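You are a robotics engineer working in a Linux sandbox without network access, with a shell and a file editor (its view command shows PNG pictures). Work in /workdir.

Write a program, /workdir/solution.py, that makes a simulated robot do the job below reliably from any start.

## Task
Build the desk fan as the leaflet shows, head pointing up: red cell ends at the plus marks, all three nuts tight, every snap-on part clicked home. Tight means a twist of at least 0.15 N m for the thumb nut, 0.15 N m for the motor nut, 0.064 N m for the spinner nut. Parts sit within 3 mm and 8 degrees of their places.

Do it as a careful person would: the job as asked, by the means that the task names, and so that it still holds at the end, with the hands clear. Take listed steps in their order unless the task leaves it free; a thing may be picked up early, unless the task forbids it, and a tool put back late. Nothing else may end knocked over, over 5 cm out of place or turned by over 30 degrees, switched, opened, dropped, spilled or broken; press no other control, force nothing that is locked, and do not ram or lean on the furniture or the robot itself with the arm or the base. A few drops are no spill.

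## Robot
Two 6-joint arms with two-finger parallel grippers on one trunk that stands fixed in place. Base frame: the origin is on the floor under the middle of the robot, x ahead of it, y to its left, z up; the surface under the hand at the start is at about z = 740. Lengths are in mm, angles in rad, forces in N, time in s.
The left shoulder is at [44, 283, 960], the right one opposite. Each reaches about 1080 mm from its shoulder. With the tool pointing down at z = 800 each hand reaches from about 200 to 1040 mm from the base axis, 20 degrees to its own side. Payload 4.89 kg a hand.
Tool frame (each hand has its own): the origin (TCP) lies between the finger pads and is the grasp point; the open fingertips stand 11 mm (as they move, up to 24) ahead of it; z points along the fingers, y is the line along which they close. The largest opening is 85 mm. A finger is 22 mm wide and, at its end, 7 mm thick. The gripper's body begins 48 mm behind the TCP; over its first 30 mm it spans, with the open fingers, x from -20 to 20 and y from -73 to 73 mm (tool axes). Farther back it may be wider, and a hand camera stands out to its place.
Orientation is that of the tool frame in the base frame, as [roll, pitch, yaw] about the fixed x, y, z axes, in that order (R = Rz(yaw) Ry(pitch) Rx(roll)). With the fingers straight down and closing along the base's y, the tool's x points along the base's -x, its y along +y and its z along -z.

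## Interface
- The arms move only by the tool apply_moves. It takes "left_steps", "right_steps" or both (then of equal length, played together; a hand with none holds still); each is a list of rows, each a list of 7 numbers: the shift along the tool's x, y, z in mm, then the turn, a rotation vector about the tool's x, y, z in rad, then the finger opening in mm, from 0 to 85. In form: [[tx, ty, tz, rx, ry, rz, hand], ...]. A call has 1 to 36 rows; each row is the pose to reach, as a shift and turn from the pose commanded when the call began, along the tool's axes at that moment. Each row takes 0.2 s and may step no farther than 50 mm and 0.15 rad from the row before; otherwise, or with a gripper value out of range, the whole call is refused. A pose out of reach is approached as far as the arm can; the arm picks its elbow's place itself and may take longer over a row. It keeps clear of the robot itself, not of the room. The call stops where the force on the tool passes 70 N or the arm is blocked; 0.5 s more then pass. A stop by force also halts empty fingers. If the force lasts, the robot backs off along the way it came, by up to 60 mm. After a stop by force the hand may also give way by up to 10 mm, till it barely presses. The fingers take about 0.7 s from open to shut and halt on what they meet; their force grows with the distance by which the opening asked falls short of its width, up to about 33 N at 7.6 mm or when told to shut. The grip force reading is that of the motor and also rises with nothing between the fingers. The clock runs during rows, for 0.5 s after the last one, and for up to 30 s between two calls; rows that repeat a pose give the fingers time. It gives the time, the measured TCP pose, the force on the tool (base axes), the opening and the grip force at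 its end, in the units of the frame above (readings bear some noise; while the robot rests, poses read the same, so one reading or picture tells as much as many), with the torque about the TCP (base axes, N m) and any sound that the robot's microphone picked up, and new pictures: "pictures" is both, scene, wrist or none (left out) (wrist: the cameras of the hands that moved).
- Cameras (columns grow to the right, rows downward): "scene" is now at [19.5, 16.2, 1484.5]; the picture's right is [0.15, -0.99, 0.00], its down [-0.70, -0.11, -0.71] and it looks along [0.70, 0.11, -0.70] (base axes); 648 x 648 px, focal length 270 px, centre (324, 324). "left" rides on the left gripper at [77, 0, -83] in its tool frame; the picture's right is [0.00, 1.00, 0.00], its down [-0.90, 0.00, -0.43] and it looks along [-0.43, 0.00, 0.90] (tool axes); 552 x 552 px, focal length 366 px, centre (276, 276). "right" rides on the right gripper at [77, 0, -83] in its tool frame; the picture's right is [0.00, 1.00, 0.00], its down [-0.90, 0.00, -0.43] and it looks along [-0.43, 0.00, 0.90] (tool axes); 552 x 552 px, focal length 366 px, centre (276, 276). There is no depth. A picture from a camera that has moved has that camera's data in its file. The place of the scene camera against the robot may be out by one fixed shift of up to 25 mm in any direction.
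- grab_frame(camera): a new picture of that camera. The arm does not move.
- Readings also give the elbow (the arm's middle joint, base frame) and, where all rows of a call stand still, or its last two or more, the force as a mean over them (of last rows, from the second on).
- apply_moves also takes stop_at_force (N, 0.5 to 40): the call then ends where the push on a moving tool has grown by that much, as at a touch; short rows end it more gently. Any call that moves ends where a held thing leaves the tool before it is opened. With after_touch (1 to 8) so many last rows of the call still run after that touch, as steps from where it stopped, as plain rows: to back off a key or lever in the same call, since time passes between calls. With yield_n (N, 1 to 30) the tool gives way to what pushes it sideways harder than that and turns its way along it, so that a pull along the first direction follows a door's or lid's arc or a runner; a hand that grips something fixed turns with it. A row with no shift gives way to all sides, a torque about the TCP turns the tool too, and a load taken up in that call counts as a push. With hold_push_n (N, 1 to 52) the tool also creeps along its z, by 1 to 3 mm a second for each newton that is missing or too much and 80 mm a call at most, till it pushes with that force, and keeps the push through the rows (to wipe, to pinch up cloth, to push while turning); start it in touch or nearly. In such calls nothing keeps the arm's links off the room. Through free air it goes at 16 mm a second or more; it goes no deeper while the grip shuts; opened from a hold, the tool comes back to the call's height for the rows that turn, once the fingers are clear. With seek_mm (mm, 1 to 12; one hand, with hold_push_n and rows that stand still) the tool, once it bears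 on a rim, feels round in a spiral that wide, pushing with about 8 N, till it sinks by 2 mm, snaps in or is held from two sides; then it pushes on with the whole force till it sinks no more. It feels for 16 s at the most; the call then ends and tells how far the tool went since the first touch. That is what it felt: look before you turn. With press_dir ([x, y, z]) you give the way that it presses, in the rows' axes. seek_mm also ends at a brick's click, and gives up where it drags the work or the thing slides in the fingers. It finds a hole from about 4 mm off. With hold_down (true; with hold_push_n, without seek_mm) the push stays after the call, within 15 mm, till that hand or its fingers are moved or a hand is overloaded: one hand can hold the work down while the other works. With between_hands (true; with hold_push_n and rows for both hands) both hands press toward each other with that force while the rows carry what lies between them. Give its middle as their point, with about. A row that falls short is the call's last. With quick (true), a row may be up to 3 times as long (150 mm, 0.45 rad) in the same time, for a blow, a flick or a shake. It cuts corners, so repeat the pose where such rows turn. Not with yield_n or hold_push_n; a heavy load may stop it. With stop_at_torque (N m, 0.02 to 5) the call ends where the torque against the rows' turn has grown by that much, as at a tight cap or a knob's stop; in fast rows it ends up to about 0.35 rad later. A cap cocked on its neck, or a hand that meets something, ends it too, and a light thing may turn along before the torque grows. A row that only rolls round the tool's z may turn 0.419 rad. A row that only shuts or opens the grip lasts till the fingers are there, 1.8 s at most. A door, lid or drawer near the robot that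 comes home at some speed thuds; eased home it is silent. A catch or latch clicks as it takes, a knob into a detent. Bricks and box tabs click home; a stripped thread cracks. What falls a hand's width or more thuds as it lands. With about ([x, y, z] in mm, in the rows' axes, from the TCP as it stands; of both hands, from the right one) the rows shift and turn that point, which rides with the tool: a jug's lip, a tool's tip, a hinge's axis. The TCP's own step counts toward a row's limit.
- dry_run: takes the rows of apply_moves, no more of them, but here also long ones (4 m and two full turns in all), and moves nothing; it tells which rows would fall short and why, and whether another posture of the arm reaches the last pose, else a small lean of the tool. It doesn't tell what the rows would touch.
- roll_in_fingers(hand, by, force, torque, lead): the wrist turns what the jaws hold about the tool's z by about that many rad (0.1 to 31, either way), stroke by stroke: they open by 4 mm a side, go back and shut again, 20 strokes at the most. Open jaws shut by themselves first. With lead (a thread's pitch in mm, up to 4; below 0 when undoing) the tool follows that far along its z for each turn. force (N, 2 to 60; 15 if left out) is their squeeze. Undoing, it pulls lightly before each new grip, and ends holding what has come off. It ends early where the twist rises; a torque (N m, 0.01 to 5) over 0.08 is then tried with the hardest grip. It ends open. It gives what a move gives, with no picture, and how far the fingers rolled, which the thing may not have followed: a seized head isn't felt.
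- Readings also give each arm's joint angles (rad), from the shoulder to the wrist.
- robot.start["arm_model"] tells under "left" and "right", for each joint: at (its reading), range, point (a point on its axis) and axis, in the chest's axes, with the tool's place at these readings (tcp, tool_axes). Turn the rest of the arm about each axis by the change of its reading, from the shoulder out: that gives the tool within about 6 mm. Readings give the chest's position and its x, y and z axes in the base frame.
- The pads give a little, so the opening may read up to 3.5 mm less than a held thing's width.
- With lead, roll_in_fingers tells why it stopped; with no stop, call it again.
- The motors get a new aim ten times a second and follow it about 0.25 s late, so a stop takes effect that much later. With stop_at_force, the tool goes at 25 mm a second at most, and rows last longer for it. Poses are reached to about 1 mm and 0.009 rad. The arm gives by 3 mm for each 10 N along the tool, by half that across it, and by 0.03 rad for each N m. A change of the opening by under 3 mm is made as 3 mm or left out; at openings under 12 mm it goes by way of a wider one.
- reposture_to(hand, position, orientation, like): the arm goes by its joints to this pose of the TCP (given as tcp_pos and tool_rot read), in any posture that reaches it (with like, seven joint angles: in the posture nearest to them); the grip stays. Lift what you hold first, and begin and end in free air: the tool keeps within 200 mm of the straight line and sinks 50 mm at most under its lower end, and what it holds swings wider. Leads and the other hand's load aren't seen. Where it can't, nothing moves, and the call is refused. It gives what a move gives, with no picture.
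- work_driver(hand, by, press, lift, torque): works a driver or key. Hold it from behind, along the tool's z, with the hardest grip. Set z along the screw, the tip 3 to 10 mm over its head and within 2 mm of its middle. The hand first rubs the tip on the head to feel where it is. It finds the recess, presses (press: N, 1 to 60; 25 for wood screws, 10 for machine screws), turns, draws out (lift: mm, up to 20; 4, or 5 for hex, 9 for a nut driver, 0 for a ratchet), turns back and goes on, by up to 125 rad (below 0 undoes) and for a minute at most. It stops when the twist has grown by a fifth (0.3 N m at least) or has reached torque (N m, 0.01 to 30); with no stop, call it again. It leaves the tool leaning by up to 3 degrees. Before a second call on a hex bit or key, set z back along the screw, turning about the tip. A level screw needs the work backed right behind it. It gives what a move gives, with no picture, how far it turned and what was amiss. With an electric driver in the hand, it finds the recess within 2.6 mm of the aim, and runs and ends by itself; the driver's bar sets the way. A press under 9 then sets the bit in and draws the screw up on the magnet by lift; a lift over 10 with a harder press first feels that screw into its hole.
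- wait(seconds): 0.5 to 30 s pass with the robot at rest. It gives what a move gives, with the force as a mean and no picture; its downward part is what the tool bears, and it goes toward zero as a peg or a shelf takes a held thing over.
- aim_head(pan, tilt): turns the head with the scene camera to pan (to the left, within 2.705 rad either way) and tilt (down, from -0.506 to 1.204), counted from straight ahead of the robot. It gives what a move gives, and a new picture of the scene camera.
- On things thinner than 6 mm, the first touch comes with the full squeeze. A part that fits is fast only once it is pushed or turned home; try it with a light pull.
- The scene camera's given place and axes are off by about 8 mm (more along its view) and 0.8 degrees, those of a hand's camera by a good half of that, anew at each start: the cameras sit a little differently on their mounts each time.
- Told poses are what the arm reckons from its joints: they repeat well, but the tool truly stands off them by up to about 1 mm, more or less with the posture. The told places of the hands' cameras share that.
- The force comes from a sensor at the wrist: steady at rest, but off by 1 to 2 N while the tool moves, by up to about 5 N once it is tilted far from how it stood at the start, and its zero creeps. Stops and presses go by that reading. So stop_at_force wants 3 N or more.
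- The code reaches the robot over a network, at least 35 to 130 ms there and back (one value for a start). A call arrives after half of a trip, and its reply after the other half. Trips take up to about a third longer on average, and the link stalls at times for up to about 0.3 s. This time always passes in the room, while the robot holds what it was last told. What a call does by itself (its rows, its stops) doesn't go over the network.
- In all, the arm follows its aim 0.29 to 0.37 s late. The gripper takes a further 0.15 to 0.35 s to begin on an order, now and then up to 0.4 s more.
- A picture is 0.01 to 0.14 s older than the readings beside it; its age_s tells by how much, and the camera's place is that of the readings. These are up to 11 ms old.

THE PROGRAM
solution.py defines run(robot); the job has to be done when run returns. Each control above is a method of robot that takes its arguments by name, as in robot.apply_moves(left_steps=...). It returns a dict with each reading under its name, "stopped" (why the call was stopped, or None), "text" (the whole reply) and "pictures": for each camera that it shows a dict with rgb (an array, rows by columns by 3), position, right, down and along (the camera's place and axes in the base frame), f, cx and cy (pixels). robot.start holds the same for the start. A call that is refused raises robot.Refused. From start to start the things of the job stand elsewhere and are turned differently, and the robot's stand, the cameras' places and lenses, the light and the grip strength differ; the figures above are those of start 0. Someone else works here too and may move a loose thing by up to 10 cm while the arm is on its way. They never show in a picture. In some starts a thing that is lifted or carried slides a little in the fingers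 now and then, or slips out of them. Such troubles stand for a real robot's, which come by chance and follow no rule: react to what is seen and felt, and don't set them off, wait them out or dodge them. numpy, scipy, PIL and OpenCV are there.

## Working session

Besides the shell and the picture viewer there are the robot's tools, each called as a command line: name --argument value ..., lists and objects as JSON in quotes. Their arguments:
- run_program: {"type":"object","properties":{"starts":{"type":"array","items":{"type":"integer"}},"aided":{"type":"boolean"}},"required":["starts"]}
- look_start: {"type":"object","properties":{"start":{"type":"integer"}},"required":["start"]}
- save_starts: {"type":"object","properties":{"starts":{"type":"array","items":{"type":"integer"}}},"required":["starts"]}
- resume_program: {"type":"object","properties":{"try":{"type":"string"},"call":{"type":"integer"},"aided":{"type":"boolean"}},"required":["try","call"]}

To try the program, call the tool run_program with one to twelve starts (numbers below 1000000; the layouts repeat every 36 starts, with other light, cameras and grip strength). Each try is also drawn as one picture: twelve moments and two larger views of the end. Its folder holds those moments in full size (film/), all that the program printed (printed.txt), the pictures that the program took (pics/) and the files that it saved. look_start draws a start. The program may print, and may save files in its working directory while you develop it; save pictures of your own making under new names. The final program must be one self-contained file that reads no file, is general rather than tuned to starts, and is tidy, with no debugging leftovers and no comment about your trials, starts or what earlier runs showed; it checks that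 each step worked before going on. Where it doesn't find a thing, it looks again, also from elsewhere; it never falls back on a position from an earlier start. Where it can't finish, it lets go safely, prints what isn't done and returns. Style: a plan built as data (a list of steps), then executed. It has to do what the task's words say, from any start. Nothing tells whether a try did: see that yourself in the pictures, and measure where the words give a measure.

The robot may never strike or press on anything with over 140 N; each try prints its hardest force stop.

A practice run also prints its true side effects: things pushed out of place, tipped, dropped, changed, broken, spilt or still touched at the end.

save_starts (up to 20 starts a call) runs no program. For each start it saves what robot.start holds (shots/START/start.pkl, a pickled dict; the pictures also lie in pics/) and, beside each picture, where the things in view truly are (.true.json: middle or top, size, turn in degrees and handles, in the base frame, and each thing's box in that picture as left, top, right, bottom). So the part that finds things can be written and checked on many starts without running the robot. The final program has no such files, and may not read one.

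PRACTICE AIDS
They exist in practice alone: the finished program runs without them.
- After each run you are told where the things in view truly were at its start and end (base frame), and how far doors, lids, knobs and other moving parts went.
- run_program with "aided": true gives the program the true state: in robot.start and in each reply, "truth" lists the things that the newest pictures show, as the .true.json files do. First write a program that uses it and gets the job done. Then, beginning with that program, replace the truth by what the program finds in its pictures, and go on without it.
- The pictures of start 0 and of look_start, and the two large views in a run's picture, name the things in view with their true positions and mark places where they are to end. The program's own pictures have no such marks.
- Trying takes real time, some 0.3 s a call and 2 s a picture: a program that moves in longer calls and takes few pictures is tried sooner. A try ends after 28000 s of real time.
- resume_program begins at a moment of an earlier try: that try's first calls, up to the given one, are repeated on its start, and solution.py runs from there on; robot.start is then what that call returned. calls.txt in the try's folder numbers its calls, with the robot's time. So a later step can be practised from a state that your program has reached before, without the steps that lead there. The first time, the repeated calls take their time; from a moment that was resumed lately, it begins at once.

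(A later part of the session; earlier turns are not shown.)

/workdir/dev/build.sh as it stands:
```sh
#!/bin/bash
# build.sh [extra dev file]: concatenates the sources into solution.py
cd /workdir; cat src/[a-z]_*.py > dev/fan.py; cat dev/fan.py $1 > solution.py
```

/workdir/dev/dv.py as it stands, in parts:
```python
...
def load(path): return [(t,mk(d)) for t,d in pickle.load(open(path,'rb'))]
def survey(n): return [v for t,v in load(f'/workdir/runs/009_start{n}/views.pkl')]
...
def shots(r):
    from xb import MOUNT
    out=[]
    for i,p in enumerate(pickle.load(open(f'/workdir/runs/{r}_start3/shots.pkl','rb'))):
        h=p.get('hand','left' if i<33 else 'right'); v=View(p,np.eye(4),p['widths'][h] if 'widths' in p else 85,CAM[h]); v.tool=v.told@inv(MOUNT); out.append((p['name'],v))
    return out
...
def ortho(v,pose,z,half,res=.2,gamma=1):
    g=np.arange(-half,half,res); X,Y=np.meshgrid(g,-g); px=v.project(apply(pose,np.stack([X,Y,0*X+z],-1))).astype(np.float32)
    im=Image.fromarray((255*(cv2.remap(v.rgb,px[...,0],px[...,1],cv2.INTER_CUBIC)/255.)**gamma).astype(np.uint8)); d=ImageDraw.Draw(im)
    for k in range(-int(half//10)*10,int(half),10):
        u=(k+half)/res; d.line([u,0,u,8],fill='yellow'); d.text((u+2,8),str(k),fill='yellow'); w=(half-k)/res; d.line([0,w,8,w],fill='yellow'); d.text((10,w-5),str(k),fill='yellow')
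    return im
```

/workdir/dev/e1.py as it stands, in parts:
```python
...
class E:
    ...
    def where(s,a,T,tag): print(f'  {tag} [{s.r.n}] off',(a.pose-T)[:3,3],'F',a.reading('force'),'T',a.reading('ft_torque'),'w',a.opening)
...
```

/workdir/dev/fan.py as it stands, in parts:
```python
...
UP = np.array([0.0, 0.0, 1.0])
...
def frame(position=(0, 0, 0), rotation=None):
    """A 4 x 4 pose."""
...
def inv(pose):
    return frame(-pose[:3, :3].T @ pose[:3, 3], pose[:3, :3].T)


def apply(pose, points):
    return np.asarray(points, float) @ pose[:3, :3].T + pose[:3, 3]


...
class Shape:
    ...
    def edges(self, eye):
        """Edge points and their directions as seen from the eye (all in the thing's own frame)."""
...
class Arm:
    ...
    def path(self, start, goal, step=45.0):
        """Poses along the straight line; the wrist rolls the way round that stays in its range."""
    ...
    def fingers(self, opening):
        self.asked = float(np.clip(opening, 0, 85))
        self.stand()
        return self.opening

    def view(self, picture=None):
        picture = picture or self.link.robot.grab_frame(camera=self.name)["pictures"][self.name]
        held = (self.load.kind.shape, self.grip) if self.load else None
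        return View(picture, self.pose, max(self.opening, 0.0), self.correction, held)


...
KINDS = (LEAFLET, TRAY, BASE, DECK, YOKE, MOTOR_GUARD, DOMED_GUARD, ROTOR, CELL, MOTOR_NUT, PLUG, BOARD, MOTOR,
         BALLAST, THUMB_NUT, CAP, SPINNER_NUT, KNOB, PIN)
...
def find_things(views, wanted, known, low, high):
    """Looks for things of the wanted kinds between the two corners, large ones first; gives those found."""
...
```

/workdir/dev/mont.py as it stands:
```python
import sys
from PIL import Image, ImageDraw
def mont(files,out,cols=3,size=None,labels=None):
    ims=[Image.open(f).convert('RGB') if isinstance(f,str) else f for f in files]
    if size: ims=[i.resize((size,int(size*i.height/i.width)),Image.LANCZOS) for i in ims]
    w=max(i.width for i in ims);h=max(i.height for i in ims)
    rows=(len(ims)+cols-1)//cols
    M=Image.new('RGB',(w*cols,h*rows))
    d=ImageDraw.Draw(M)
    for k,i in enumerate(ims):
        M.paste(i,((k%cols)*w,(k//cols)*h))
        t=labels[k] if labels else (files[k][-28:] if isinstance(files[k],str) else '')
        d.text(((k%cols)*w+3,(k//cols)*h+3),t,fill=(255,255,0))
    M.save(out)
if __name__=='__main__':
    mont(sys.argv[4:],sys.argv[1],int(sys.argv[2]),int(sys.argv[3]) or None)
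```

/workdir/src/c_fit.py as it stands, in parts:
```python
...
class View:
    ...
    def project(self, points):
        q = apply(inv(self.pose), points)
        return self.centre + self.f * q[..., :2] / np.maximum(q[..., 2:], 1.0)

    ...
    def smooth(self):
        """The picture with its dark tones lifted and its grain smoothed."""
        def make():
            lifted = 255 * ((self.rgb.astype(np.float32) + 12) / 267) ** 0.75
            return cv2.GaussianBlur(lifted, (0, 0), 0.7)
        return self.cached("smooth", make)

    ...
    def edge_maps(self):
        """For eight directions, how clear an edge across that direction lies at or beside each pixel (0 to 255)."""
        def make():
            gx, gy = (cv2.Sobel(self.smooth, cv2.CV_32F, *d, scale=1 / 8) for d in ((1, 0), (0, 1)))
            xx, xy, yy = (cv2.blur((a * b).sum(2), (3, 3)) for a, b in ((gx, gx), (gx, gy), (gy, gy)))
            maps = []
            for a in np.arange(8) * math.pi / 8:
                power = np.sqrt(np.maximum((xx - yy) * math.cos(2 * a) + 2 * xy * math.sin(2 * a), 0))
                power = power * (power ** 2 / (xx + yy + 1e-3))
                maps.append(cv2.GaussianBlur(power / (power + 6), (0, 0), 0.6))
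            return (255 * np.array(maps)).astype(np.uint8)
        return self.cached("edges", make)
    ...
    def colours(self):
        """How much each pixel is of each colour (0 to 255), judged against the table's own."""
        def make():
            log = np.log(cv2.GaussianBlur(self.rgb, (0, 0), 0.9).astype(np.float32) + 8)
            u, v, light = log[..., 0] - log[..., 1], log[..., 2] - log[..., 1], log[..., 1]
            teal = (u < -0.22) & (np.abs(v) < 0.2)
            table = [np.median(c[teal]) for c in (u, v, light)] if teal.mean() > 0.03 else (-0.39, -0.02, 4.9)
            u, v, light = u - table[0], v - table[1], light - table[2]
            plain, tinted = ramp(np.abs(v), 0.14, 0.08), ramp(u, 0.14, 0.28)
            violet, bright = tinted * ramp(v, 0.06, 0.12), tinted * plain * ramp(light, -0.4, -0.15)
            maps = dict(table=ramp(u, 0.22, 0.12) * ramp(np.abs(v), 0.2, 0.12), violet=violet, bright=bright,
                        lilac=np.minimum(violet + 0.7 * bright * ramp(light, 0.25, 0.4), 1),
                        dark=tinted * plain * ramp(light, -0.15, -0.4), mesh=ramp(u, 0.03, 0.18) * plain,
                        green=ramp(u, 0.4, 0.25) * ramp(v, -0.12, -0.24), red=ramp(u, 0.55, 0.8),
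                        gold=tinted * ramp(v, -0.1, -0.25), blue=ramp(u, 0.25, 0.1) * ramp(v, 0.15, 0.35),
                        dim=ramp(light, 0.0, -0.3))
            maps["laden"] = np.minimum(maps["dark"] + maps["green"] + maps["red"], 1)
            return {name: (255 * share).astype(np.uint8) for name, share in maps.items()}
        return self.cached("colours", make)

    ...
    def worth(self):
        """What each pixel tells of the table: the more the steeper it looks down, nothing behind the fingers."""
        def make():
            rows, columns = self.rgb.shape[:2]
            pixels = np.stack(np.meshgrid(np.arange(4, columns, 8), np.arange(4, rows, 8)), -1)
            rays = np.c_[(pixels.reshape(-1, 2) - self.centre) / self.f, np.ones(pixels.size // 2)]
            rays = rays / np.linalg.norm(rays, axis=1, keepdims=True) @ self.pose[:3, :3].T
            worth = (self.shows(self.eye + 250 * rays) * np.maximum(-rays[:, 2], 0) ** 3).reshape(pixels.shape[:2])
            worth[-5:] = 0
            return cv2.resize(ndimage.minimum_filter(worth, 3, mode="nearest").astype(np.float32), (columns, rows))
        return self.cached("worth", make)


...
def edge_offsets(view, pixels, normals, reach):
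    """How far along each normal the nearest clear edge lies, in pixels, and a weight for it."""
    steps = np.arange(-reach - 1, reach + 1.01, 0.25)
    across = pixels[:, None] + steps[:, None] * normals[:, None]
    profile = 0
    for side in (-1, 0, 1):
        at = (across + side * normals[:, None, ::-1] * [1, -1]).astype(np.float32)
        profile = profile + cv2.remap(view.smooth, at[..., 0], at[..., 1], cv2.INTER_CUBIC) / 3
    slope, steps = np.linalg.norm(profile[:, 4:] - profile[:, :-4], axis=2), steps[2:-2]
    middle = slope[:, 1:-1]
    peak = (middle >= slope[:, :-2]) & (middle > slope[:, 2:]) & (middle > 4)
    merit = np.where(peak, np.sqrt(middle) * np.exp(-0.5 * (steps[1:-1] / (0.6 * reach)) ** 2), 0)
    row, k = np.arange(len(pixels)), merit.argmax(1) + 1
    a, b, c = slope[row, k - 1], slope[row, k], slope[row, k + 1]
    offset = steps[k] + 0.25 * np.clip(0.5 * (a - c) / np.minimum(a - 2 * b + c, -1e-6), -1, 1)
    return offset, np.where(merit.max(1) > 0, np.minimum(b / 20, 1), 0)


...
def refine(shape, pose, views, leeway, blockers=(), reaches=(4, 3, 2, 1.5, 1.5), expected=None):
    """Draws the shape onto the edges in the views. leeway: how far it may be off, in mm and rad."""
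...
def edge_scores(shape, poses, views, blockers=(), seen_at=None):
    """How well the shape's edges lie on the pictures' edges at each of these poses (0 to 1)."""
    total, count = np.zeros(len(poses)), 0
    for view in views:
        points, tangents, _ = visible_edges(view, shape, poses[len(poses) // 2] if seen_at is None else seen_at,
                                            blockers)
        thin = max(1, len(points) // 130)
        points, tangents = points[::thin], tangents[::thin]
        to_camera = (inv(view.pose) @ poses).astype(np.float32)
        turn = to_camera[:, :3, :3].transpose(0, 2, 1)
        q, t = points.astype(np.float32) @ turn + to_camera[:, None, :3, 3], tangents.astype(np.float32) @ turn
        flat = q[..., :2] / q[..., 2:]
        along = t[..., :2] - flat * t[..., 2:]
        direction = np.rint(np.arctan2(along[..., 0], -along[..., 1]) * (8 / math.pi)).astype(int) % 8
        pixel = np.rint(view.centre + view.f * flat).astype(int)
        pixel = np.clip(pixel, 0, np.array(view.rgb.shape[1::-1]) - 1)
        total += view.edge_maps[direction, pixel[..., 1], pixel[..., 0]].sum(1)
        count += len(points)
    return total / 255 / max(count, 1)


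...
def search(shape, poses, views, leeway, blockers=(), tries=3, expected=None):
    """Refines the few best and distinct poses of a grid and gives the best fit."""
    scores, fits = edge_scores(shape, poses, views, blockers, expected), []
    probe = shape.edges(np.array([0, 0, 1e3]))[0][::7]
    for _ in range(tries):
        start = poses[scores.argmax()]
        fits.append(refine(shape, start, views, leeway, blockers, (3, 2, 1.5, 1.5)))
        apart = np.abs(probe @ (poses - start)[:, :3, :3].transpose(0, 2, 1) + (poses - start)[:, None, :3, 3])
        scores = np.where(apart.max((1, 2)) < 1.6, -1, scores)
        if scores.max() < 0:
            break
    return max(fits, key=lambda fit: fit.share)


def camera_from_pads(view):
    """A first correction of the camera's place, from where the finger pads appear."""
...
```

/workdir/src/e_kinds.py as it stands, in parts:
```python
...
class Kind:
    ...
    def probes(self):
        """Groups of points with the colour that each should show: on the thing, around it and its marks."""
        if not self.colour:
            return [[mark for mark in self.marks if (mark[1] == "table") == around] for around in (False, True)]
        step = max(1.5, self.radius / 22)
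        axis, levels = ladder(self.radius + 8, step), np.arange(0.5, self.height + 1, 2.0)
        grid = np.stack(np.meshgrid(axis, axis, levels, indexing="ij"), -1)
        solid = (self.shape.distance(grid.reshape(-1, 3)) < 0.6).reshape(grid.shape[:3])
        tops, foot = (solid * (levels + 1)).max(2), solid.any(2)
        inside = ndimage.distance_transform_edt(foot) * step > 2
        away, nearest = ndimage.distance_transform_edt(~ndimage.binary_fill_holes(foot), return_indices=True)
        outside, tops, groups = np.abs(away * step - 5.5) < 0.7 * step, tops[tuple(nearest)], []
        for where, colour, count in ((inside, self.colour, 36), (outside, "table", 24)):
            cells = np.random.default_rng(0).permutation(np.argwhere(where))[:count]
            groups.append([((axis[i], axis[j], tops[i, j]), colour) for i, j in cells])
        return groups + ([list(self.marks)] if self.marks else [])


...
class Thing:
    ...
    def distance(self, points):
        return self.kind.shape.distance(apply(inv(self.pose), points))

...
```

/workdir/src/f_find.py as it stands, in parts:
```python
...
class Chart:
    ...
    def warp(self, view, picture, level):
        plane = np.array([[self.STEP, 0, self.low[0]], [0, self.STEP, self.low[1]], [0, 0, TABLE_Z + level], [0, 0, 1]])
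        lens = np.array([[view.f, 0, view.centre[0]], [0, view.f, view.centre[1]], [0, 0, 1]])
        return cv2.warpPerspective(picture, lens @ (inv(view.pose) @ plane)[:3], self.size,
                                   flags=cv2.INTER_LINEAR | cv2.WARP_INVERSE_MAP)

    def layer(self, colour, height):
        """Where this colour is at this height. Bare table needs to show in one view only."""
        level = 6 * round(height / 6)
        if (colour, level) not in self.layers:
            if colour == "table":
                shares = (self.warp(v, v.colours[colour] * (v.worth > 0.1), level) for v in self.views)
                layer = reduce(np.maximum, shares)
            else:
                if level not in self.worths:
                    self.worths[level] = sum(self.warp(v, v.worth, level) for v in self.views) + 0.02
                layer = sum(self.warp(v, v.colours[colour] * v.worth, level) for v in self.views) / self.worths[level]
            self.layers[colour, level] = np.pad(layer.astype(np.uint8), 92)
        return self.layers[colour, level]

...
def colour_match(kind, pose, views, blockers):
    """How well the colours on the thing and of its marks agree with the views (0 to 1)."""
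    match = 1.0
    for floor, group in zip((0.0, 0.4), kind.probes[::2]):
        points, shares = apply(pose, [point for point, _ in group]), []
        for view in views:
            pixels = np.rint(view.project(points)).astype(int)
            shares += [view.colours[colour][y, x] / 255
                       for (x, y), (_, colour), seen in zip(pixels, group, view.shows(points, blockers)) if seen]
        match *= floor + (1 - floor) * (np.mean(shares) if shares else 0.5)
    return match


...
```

```bash
cd /workdir; python3 - <<'E'
s=open('src/c_fit.py').read()
s=s.replace("teal = (u < -0.22) & (np.abs(v) < 0.2)","teal = (u + v < -0.25) & (u < -0.2) & (np.abs(v) < 0.2)")
open('src/c_fit.py','w').write(s)
E
dev/build.sh; (python3 dev/t2.py 0 1 2 4 5 6 > /tmp/a.txt &  python3 dev/t2.py 7 8 9 10 11 12 > /tmp/b.txt; wait); cat /tmp/a.txt /tmp/b.txt | grep -v "speed knob"; python3 - <<'E'
import sys; sys.path.insert(0,'/workdir/dev')
from t3 import *
for n in (0,1,2,4,5,6,7,8,9,10,11,12):
    F=pickle.load(open(f'/workdir/dev/found{n}.pkl','rb'))
    print(n,' '.join(f'({p[0,3]:.0f},{p[1,3]:.0f},{p[2,3]:.1f})' for nm,p in sorted(F,key=lambda x:x[0]) if nm in ('push pin')),end='; ')
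E
grep -v "^   \[" runs/010_start3/printed.txt | cut -c1-150 | grep -n -i -A14 "find snut" | head -80; sed -n '/state snut_on/,/state snut /p' runs/010_start3/printed.txt | cut -c1-160 | head -60
```

```text
start 0 22 of 22 16.4s []
      cell         (650.7,613.7,739.7) yaw -40.2 tilt 0.0 0.47 err [-1.28  0.73 -0.29] -0 []
start 1 22 of 22 10.9s []
start 2 22 of 22 13.1s []
start 4 22 of 22 13.3s []
      cell         (596.7,578.6,739.2) yaw 98.2 tilt 0.0 0.50 err [-0.33  0.56 -0.82] -1 []
start 5 22 of 22 10.7s []
start 6 22 of 22 10.9s []
start 7 22 of 22 11.1s []
start 8 22 of 22 11.3s []
start 9 22 of 22 11.5s []
start 10 22 of 22 11.0s []
  BAD cell         (756.0,381.0,744.2) yaw -176.1 tilt 7.5 0.78 err [-0.99 -0.02  4.19] -0 []
start 11 22 of 22 12.3s []
start 12 22 of 22 12.0s []
0 (656,557,739.6) (563,424,739.7); 1 (752,265,739.7) (646,588,739.8); 2 (565,300,740.0) (690,318,748.2); 4 (761,306,739.6) (659,558,739.7); 5 (712,490,739.4) (900,349,739.5); 6 (627,357,739.3) (821,458,739.9); 7 (801,456,739.9) (567,165,739.9); 8 (760,471,740.0) (583,117,739.9); 9 (602,419,739.4) (787,464,739.9); 10 (758,516,739.4) (927,345,739.4); 11 (672,425,739.9) (840,254,739.6); 12 (888,170,739.5) (948,260,739.5); 129:  find snut (655.67,-330.62,739.97) yaw -101.6 tilt 0.00 share 0.82 73 moved [ 0.17  0.38 -0.03]
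130-  gripped [813] p [ 655.9 -330.8  766.4] F [-0.6  0.2  0.5] T [-0.02 -0.09  0.03] w 25.9 31.8
131-  lifted [814] p [ 655.4 -330.3  826.8] F [-0.5  0.3  0. ] T [-0.03 -0.06  0.  ] w 25.9 31.4
132-  in hand [0.36 0.48 0.26] [ 0.31  7.01 -0.  ] share 0.64 46 spread [0.18 0.08 0.2 ]
133-  find mguard (725.80,21.88,815.54) yaw -101.1 tilt 0.20 share 0.75 351 moved [-0.83 -0.17  1.09]
134-  down hit=True [829] off [-0.07  0.5   7.57] F [0.  0.7 1.2] T [-0.1  -0.03  0.01] w 25.9
135-  press 4 [830] off [0.03 0.5  7.57] F [-0.5  0.   3.2] T [-0.05 -0.04  0.01] w 25.9
136-  press 8 [831] off [0.23 0.5  7.47] F [-0.9  0.   8.8] T [-0.11  0.05  0.01] w 25.9
137-=== state snut_on at call 831
138-  stroke total 2.1 t 1133.4 [832] p [725.3  21.8 907.6] F [-1.7 -0.6  4.3] T [-0.02  0.1   0.01] w 25.9 31.8
139-  stroke total 7.5 t 1147.4 [836] p [725.6  21.2 905.3] F [-0.8  0.4  4.6] T [-0.07 -0.03  0.03] w 25.6 31.7
140-  stroke total 12.9 t 1161.3 [840] p [725.6  21.7 903.1] F [-0.9  0.   2.9] T [0.04 0.05 0.04] w 25.6 32.4
141-  stroke total 18.3 t 1175.5 [844] p [725.7  21.4 901.1] F [-1.2 -1.   4.8] T [ 0.03 -0.08  0.04] w 25.9 31.6
142-  stroke total 23.7 t 1190.8 [848] p [726.   21.4 898.7] F [-0.6 -0.5  2.8] T [ 0.05 -0.04  0.03] w 24.8 31.7
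143-  stroke total 23.8 t 1198.3 [852] p [725.5  21.6 897.5] F [-0.6 -0.7  1.8] T [ 0.05  0.02 -0.04] w 25.6 32.5
=== state snut_on at call 831
  stroke total 2.1 t 1133.4 [832] p [725.3  21.8 907.6] F [-1.7 -0.6  4.3] T [-0.02  0.1   0.01] w 25.9 31.8
  stroke total 7.5 t 1147.4 [836] p [725.6  21.2 905.3] F [-0.8  0.4  4.6] T [-0.07 -0.03  0.03] w 25.6 31.7
  stroke total 12.9 t 1161.3 [840] p [725.6  21.7 903.1] F [-0.9  0.   2.9] T [0.04 0.05 0.04] w 25.6 32.4
  stroke total 18.3 t 1175.5 [844] p [725.7  21.4 901.1] F [-1.2 -1.   4.8] T [ 0.03 -0.08  0.04] w 25.9 31.6
  stroke total 23.7 t 1190.8 [848] p [726.   21.4 898.7] F [-0.6 -0.5  2.8] T [ 0.05 -0.04  0.03] w 24.8 31.7
   [852] apply_moves stopped in row 2 (right hand): the torque grew by the amount asked; the commanded pose is now the measured one
  stroke total 23.8 t 1198.3 [852] p [725.5  21.6 897.5] F [-0.6 -0.7  1.8] T [ 0.05  0.02 -0.04] w 25.6 32.5
  regripped [856] p [725.7  21.6 898.1] F [-2.  -0.6 12.1] T [-0.05  0.02  0.  ] w 25.6 31.9
    roll 1.403 Tz 0.07 z 898.1 [-1.9 -1.3 12. ]
    roll 1.304 Tz 0.08 z 898.1 [-2.5 -0.5 12.2]
    roll 1.202 Tz 0.07 z 898.0 [-2.1 -1.1 11.7]
    roll 1.105 Tz 0.07 z 898.0 [-1.8 -0.7 11.9]
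    roll 1.003 Tz 0.08 z 898.0 [-2.2 -1.1 12. ]
    roll 0.902 Tz 0.07 z 898.0 [-1.9 -1.4 12.3]
    roll 0.804 Tz 0.04 z 898.0 [-1.9 -1.1 12.1]
    roll 0.702 Tz 0.07 z 898.0 [-2.4 -0.2 11.6]
    roll 0.604 Tz 0.05 z 898.0 [-1.5 -0.3 12.1]
    roll 0.501 Tz 0.08 z 897.9 [-2.7 -0.9 12.3]
    roll 0.4 Tz 0.06 z 897.9 [-1.7 -0.9  9.9]
    roll 0.298 Tz 0.07 z 897.9 [-1.9 -0.6 12.5]
    roll 0.205 Tz 0.07 z 897.9 [ 0.1  0.  11.2]
    roll 0.103 Tz 0.06 z 897.9 [ 0.4  1.5 12. ]
    roll -0.002 Tz 0.06 z 897.9 [-0.2 -0.2 12. ]
    roll -0.101 Tz 0.07 z 897.9 [ 0.3  0.2 11.6]
    roll -0.2 Tz 0.06 z 897.8 [ 0.5 -0.1 12.1]
    roll -0.298 Tz 0.06 z 897.8 [ 0.4  0.2 11.9]
    roll -0.398 Tz 0.08 z 897.8 [ 0.7  0.1 11.3]
    roll -0.496 Tz 0.07 z 897.8 [-0.3  0.3 12.1]
    roll -0.597 Tz 0.07 z 897.8 [-0.3 -0.2 13.9]
    roll -0.697 Tz 0.06 z 897.9 [ 0.6  0.1 12.2]
    roll -0.798 Tz 0.08 z 897.8 [ 0.   0.6 12. ]
    roll -0.901 Tz 0.09 z 897.8 [ 0.4 -0.3 12.3]
    roll -0.997 Tz 0.08 z 897.7 [-1.1  0.1 12. ]
    roll -1.095 Tz 0.09 z 897.8 [ 0.   0.2 11.6]
    roll -1.198 Tz 0.08 z 897.7 [-0.9  0.3 11.6]
    roll -1.297 Tz 0.07 z 897.7 [-1.2  0.3 11.8]
    roll -1.399 Tz 0.1 z 897.7 [-0.9  0.4 11.9]
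    roll -1.499 Tz 0.1 z 897.6 [-1.2  0.9 11.6]
  check rotor in mguard: (-0.19,1.79,37.70) yaw 0.6 tilt 0.87 0.24 307
   truth large rotor [724.0, 23.0, 864.0] 61.0 1 [851.0, 876.0]
=== state snut at call 892
```

```bash
cd /workdir; python3 - <<'E'
import sys; sys.path.insert(0,'dev')
from dv import *
S=pickle.load(open('runs/004_start3/shots.pkl','rb'))
for i,p in enumerate(S): print(i,p['name'],p.get('hand'),p.get('widths'),end=' | ')
print(S[0].keys())
E
grep -n "cell" -A3 runs/007_start3/printed.txt | cut -c1-170 | head -50; sed -n '/state mnut_on/,/state mnut /p' runs/010_start3/printed.txt | cut -c1-150 | head -40
```

```text
0 hand right {'left': 85.3, 'right': 85.3} | 1 hand right {'left': 85.3, 'right': 85.3} | 2 hand right {'left': 85.3, 'right': 85.3} | 3 fing right {'left': 85.3, 'right': 85.3} | 4 own left {'left': 85.3, 'right': 85.3} | 5 fing right {'left': 70.6, 'right': 85.3} | 6 own left {'left': 70.6, 'right': 85.3} | 7 fing right {'left': 55.1, 'right': 85.3} | 8 own left {'left': 55.1, 'right': 85.3} | 9 fing right {'left': 40.3, 'right': 85.3} | 10 own left {'left': 40.3, 'right': 85.3} | 11 fing right {'left': 25.2, 'right': 85.3} | 12 own left {'left': 25.2, 'right': 85.3} | 13 fing right {'left': 12.2, 'right': 85.3} | 14 own left {'left': 12.2, 'right': 85.3} | 15 fing right {'left': 0.0, 'right': 85.3} | 16 own left {'left': 0.0, 'right': 85.3} | 17 knob_pre left {'left': 44.3, 'right': 85.3} | 18 knob_own left {'left': 23.8, 'right': 85.3} | 19 knob right {'left': 23.8, 'right': 85.3} | 20 knob right {'left': 23.8, 'right': 85.3} | 21 knob right {'left': 23.8, 'right': 85.3} | 22 cap_pre left {'left': 36.4, 'right': 85.3} | 23 cap_own left {'left': 0.0, 'right': 85.3} | 24 cap right {'left': 0.0, 'right': 85.3} | 25 cap right {'left': 0.0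, 'right': 85.3} | 26 cap right {'left': 0.0, 'right': 85.3} | 27 deck_pre left {'left': 61.9, 'right': 85.3} | 28 deck_own left {'left': 43.2, 'right': 85.3} | 29 deck right {'left': 43.2, 'right': 85.3} | 30 deck right {'left': 43.2, 'right': 85.3} | 31 deck right {'left': 43.2, 'right': 85.3} | 32 plug_pre right {'left': 62.3, 'right': 60.5} | 33 plug_own right {'left': 62.3, 'right': 38.2} | 34 plug left {'left': 62.3, 'right': 38.2} | 35 plug left {'left': 62.3, 'right': 38.2} | 36 plug left {'left': 62.3, 'right': 38.2} | 37 snut_pre right {'left': 62.3, 'right': 45.4} | 38 snut_own right {'left': 62.3, 'right': 24.8} | 39 snut left {'left': 62.3, 'right': 24.8} | 40 snut left {'left': 62.3, 'right': 24.8} | 41 snut left {'left': 62.3, 'right': 24.8} | 42 mnut_pre right {'left': 62.3, 'right': 68.0} | 43 mnut_own right {'left': 62.3, 'right': 49.0} | 44 mnut left {'left': 62.3, 'right': 49.0} | 45 mnut left {'left': 62.3, 'right': 49.0} | 46 mnut left {'left': 62.3, 'right': 49.0} | 47 tnut_pre right {'left': 62.3, 'right': 49.0} | 48 tnut_own right {'left': 62.3, 'right': 29.9} | 49 tnut left {'left': 62.3, 'right': 29.9} | 50 tnut left {'left': 62.3, 'right': 29.9} | 51 tnut left {'left': 62.3, 'right': 29.9} | 52 dguard_pre right {'left': 62.3, 'right': 54.7} | 53 dguard_own right {'left': 62.3, 'right': 36.7} | 54 dguard left {'left': 62.3, 'right': 36.7} | 55 dguard left {'left': 62.3, 'right': 36.7} | 56 dguard left {'left': 62.3, 'right': 36.7} | 57 motor_pre left {'left': 44.3, 'right': 54.7} | 58 motor_own left {'left': 24.1, 'right': 54.7} | 59 motor right {'left': 24.1, 'right': 54.7} | 60 motor right {'left': 24.1, 'right': 54.7} | 61 motor right {'left': 24.1, 'right': 54.7} | 62 base_pre left {'left': 40.0, 'right': 54.7} | 63 base_own left {'left': 20.2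, 'right': 54.7} | 64 base right {'left': 20.2, 'right': 54.7} | 65 base right {'left': 20.2, 'right': 54.7} | 66 base right {'left': 20.2, 'right': 54.7} | 67 yoke_pre left {'left': 43.9, 'right': 54.7} | 68 yoke_own left {'left': 29.9, 'right': 54.7} | 69 yoke right {'left': 29.9, 'right': 54.7} | 70 yoke right {'left': 29.9, 'right': 54.7} | 71 yoke right {'left': 29.9, 'right': 54.7} | dict_keys(['position', 'right', 'down', 'along', 'f', 'cx', 'cy', 'age_s', 'rgb', 'name', 'hand', 'tools', 'widths', 'truth'])
32:  find cell (613.15,551.89,739.99) yaw 143.9 tilt 0.02 share 0.95 82 moved [ 1.15 -0.11 -0.01]
33-  gripped [131] p [629.2 539.3 769.3] F [-0.1 -0.2  0.6] T [ 0.02 -0.03 -0.01] w 18.4 31.5
34-  lifted [132] p [629.7 539.9 829.9] F [ 0.1 -0.7 -0.4] T [ 0.09  0.03 -0.01] w 18.4 31.5
35-  in hand [-0.83 -0.02 -0.1 ] [ 0.29 12.53 11.6 ] share 0.96 58 spread [0.22 0.1  0.2 ]
--
42:  check cell1 in base: (37.39,-1.61,7.68) yaw 89.0 tilt 0.49 0.79 154
43:=== state cell1 at call 156
44:  find cell (693.28,486.06,739.57) yaw -98.2 tilt 0.04 share 0.83 82 moved [ 0.28  0.56 -0.43]
45-  gripped [170] p [696.3 506.2 769.2] F [ 0.2 -0.3  0.6] T [ 0.07  0.01 -0.01] w 18.4 31.9
46-  lifted [171] p [696.1 505.9 828.5] F [-0.3  0.  -0.2] T [ 0.01 -0.06  0.  ] w 18.4 32.0
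47-  in hand [-0.75 -0.25 -0.13] [0.2  6.08 8.82] share 0.86 56 spread [0.25 0.11 0.22]
--
54:  check cell2 in base: (-37.48,-1.43,5.33) yaw 91.3 tilt 0.46 0.91 154
55:=== state cell2 at call 195
56-  find board (932.13,24.85,739.66) yaw -66.0 tilt 0.02 share 0.93 104 moved [ 0.13 -0.15 -0.34]
57-  gripped [209] p [926.1  21.7 776.6] F [-0.6  0.4  0. ] T [-0.07 -0.08 -0.02] w 6.1 30.0
58-  lifted [210] p [924.6  21.6 836.8] F [-0.3  0.  -0.4] T [-0.01 -0.05 -0.01] w 6.1 30.1
=== state mnut_on at call 711
  stroke total 2.1 t 952.0 [712] p [725.5  21.6 863.9] F [-1.5  0.   4.5] T [-0.07 -0.04  0.06] w 48.2 31.7
  stroke total 7.5 t 965.5 [716] p [725.5  21.8 859.7] F [-1.   1.8  3.8] T [-0.01 -0.06  0.03] w 49.0 31.5
   [720] apply_moves stopped in row 19 (right hand): the torque grew by the amount asked; the commanded pose is now the measured one
  stroke total 12.7 t 977.4 [720] p [725.4  21.9 856.3] F [0.4 0.6 0. ] T [ 0.    0.01 -0.16] w 49.0 32.3
  regripped [724] p [725.9  22.4 856.6] F [-2.6 -0.2 10.7] T [-0.16  0.07  0.  ] w 49.0 32.3
    roll 1.416 Tz 0.3 z 856.7 [-2.7 -0.3 11.5]
  find mguard (726.19,23.11,814.98) yaw -101.7 tilt 0.38 share 0.52 567 moved [ 0.3   0.48 -0.4 ]
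   truth motor nut [726.0, 22.0, 843.0] -20.0 0 [834.0, 852.0]
   truth large motor [726.0, 22.0, 853.0] -102.0 0 [819.0, 887.0]
=== state mnut at call 743
```

```bash
cd /workdir; python3 - <<'E'
import sys; sys.path.insert(0,'dev')
from dv import *
S=pickle.load(open('runs/004_start3/shots.pkl','rb')); V=shots('004'); ims=[]
for i in (2,9,11,15):
    v=V[i][1]; t=S[i]['tools']['left']
    T=t if np.shape(t)==(4,4) else frame(*t)
    print(i,apply(inv(T),v.eye))
    # plane x=+7 of the tool, axes: y right, -z up
    side=np.sign(apply(inv(T),v.eye)[0])
    pose=T@frame((0,0,-40),np.array([[0,0,-1],[1,0,0],[0,-1,0.]]))
    ims.append(ortho(v,pose,-7*side,85,.25,.45))
mont(ims,'view/a.png',2)
E
sed -n 36,41p runs/007_start3/printed.txt | cut -c1-170;  sed -n 48,53p runs/007_start3/printed.txt | cut -c1-170
```

```text
2 [-315.4     0.08  -51.16]
9 [-176.2     0.75    1.11]
11 [-176.2     0.75    1.11]
15 [-176.2     0.75    1.11]
  find base (723.44,22.45,739.43) yaw -96.9 tilt 0.12 share 0.87 672 moved [ 0.41 -0.57  0.06]
   [147] apply_moves stopped in row 13 (left hand): the force on the tool changed by as much as was asked; the commanded pose now lies on the row's line, as far along as 
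  down hit=True [147] off [-0.34 -0.5   2.54] F [-0.1 -0.7 -0.3] T [-0.05  0.02  0.  ] w 18.0
  press 5 [148] off [-0.24 -0.4   2.14] F [-1.3 -0.2  4. ] T [-0.04 -0.01  0.  ] w 18.0
  press 12 [149] off [-0.14 -0.5   1.94] F [-2.9  1.6 10.6] T [0.03 0.12 0.01] w 18.0
  press 2 [150] off [-0.14 -0.5   2.24] F [0.3 0.2 1. ] T [-0.01  0.   -0.01] w 18.0
  find base (722.17,22.84,739.74) yaw -98.1 tilt 0.15 share 0.79 683 moved [-1.27  0.39  0.31]
   [186] apply_moves stopped in row 12 (left hand): the force on the tool changed by as much as was asked; the commanded pose now lies on the row's line, as far along as 
  down hit=True [186] off [-0.47 -0.13  3.58] F [-0.1  0.6  1.4] T [-0.05  0.   -0.01] w 18.0
  press 5 [187] off [-0.37 -0.33  3.38] F [-1.1  0.7  4.7] T [ 0.    0.04 -0.02] w 18.0
  press 12 [188] off [0.23 0.07 1.38] F [-3.   3.8 11.7] T [ 0.15  0.17 -0.02] w 18.0
  press 2 [189] off [0.13 0.07 1.48] F [-0.5  2.4  1.6] T [ 0.14  0.04 -0.02] w 18.0
```

View /workdir/view/a.png

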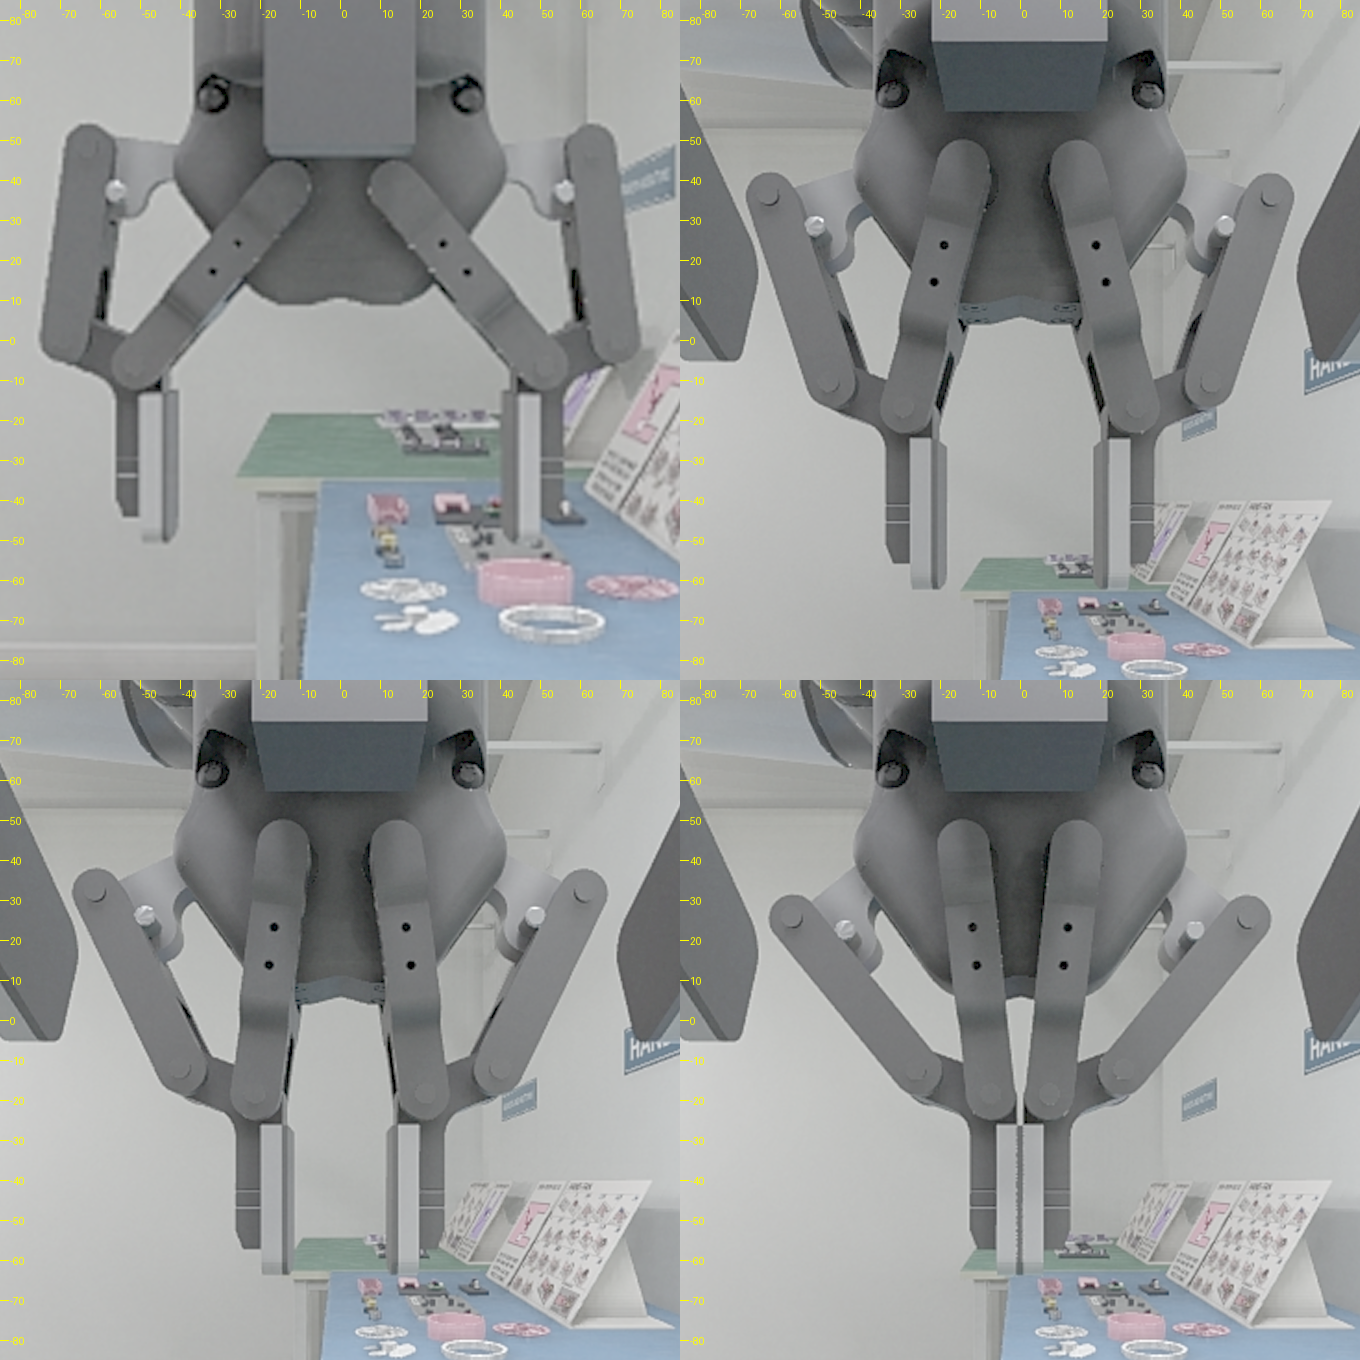

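```bash
cd /workdir; free -m; nproc; cat /sys/fs/cgroup/memory.max 2>/dev/null; df -h /workdir | tail -1; du -sh runs; python3 - <<'E'
import resource,sys
sys.path.insert(0,'dev')
from dv import *
print(resource.getrusage(0).ru_maxrss/1e3)
V=survey(1); print(resource.getrusage(0).ru_maxrss/1e3)
F=find_things(V,[k for k in KINDS for _ in range(k.count)],[],(390,-640),(1220,820)); print(resource.getrusage(0).ru_maxrss/1e3)
E
```

```text
               total        used        free      shared  buff/cache   available
Mem:            3984         308        3678          13         217        3676
Swap:              0           0           0
2
/dev/vda        252G  2.2G   80G   3% /
681M	runs
85.724
99.916
424.932
```

```bash
cd /workdir; python3 - <<'E'
s=open('src/c_fit.py').read()
s=s.replace('''        """The picture with its dark tones lifted and its grain smoothed."""
        def make():
            lifted = 255 * ((self.rgb.astype(np.float32) + 12) / 267) ** 0.75
            return cv2.GaussianBlur(lifted, (0, 0), 0.7)
''','''        """The picture with its dark tones lifted and its grain smoothed, in hundredths of a grey level."""
        def make():
            lifted = (25500 * ((np.arange(256) + 12) / 267) ** 0.75).astype(np.uint16)
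            return cv2.GaussianBlur(lifted[self.rgb], (0, 0), 0.7)
''')
s=s.replace("scale=1 / 8)","scale=1 / 800)")
s=s.replace('''                maps.append(cv2.GaussianBlur(power / (power + 6), (0, 0), 0.6))
            return (255 * np.array(maps)).astype(np.uint8)''','''                maps.append(cv2.GaussianBlur(255 * power / (power + 6), (0, 0), 0.6).astype(np.uint8))
            return np.array(maps)''')
s=s.replace('''        """How much each pixel is of each colour (0 to 255), judged against the table's own."""
        def make():
            log = np.log(cv2.GaussianBlur(self.rgb, (0, 0), 0.9).astype(np.float32) + 8)''','''        """How much every other pixel is of each colour (0 to 255), judged against the table's own."""
        def make():
            log = np.log(cv2.GaussianBlur(self.rgb, (0, 0), 0.9)[::2, ::2].astype(np.float32) + 8)''')
s=s.replace('''"""What each pixel tells of the table: the more the steeper it looks down, nothing behind the fingers."""''','''"""What every other pixel tells of the table: more where it looks down steeply, nothing behind a finger."""''')
s=s.replace('''            return cv2.resize(ndimage.minimum_filter(worth, 3, mode="nearest").astype(np.float32), (columns, rows))''','''            worth = ndimage.minimum_filter(worth, 3, mode="nearest").astype(np.float32)
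            return cv2.resize(worth, self.colours["table"].shape[::-1])''')
s=s.replace("cv2.INTER_CUBIC) / 3","cv2.INTER_CUBIC) / 300")
a=s.index("        to_camera = (inv(view.pose) @ poses)"); b=s.index("        count += len(points)")
s=s[:a]+'''        for first in range(0, len(poses), 400):
            to_camera = (inv(view.pose) @ poses[first:first + 400]).astype(np.float32)
            turn = to_camera[:, :3, :3].transpose(0, 2, 1)
            q, t = points @ turn + to_camera[:, None, :3, 3], tangents @ turn
            flat = q[..., :2] / q[..., 2:]
            along = t[..., :2] - flat * t[..., 2:]
            direction = np.rint(np.arctan2(along[..., 0], -along[..., 1]) * (8 / math.pi)).astype(int) % 8
            pixel = np.clip(np.rint(view.centre + view.f * flat).astype(int), 0, np.array(view.rgb.shape[1::-1]) - 1)
            total[first:first + 400] += view.edge_maps[direction, pixel[..., 1], pixel[..., 0]].sum(1)
'''+s[b:]
s=s.replace("points, tangents = points[::thin], tangents[::thin]","points, tangents = points[::thin].astype(np.float32), tangents[::thin].astype(np.float32)")
a=s.index("    probe = shape.edges"); b=s.index("        if scores.max() < 0:")
s=s[:a]+'''    size = np.linalg.norm(shape.edges(1e3 * UP)[0], axis=1).max()
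    for _ in range(tries):
        start = poses[scores.argmax()]
        fits.append(refine(shape, start, views, leeway, blockers, (3, 2, 1.5, 1.5)))
        apart = np.abs((poses - start)[:, :3] * [size, size, size, 1]).max((1, 2))
        scores = np.where(apart < 1.6, -1, scores)
'''+s[b:]
open('src/c_fit.py','w').write(s)

s=open('src/f_find.py').read()
s=s.replace("[0, view.f, view.centre[1]], [0, 0, 1]])","[0, view.f, view.centre[1]], [0, 0, 2]])")
s=s.replace("pixels = np.rint(view.project(points)).astype(int)","pixels = np.rint(view.project(points) / 2).astype(int)")
s=s.replace('''                if level not in self.worths:
                    self.worths[level] = sum(self.warp(v, v.worth, level) for v in self.views) + 0.02
''','''                if level not in self.worths:
                    self.worths[level] = (sum(self.warp(v, v.worth, level) for v in self.views) + 0.02).astype("f2")
''')
open('src/f_find.py','w').write(s)

s=open('src/e_kinds.py').read()
s=s.replace("solid = (self.shape.distance(grid.reshape(-1, 3)) < 0.6).reshape(grid.shape[:3])","solid = np.array([self.shape.distance(row.reshape(-1, 3)) < 0.6 for row in grid]).reshape(grid.shape[:3])")
open('src/e_kinds.py','w').write(s)
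E
dev/build.sh; python3 - <<'E'
import resource,sys
sys.path.insert(0,'/workdir/dev')
from dv import *
cv2.setNumThreads(1)
print(resource.getrusage(0).ru_maxrss/1e3)
V=survey(1); print(resource.getrusage(0).ru_maxrss/1e3)
F=find_things(V,[k for k in KINDS for _ in range(k.count)],[],(390,-640),(1220,820)); print(resource.getrusage(0).ru_maxrss/1e3,len(F))
c,s=camera_from_pads(V[0]); print(resource.getrusage(0).ru_maxrss/1e3,s)
E
(python3 dev/t2.py 0 1 2 4 5 6 > /tmp/a.txt &  python3 dev/t2.py 7 8 9 10 11 12 > /tmp/b.txt; wait); cat /tmp/a.txt /tmp/b.txt | grep -v "speed knob.*spinner"
```

```text
86.608
100.588
286.636 22
286.636 0.996152274994742
start 0 22 of 22 17.2s []
      cell         (650.7,613.7,739.8) yaw -40.2 tilt 0.0 0.48 err [-1.26  0.74 -0.23] -0 []
start 1 22 of 22 11.1s []
start 2 22 of 22 12.5s []
start 4 22 of 22 12.9s []
      cell         (596.7,578.5,739.2) yaw 98.2 tilt 0.0 0.49 err [-0.32  0.55 -0.8 ] -1 []
start 5 22 of 22 10.7s []
start 6 22 of 22 10.5s []
start 7 22 of 22 10.9s []
start 8 22 of 22 11.5s []
start 9 22 of 22 11.9s []
start 10 22 of 22 10.7s []
  BAD cell         (756.0,381.0,744.2) yaw -176.0 tilt 7.6 0.74 err [-1.01 -0.02  4.18] -0 []
start 11 22 of 22 12.5s []
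start 12 22 of 22 11.8s []
```

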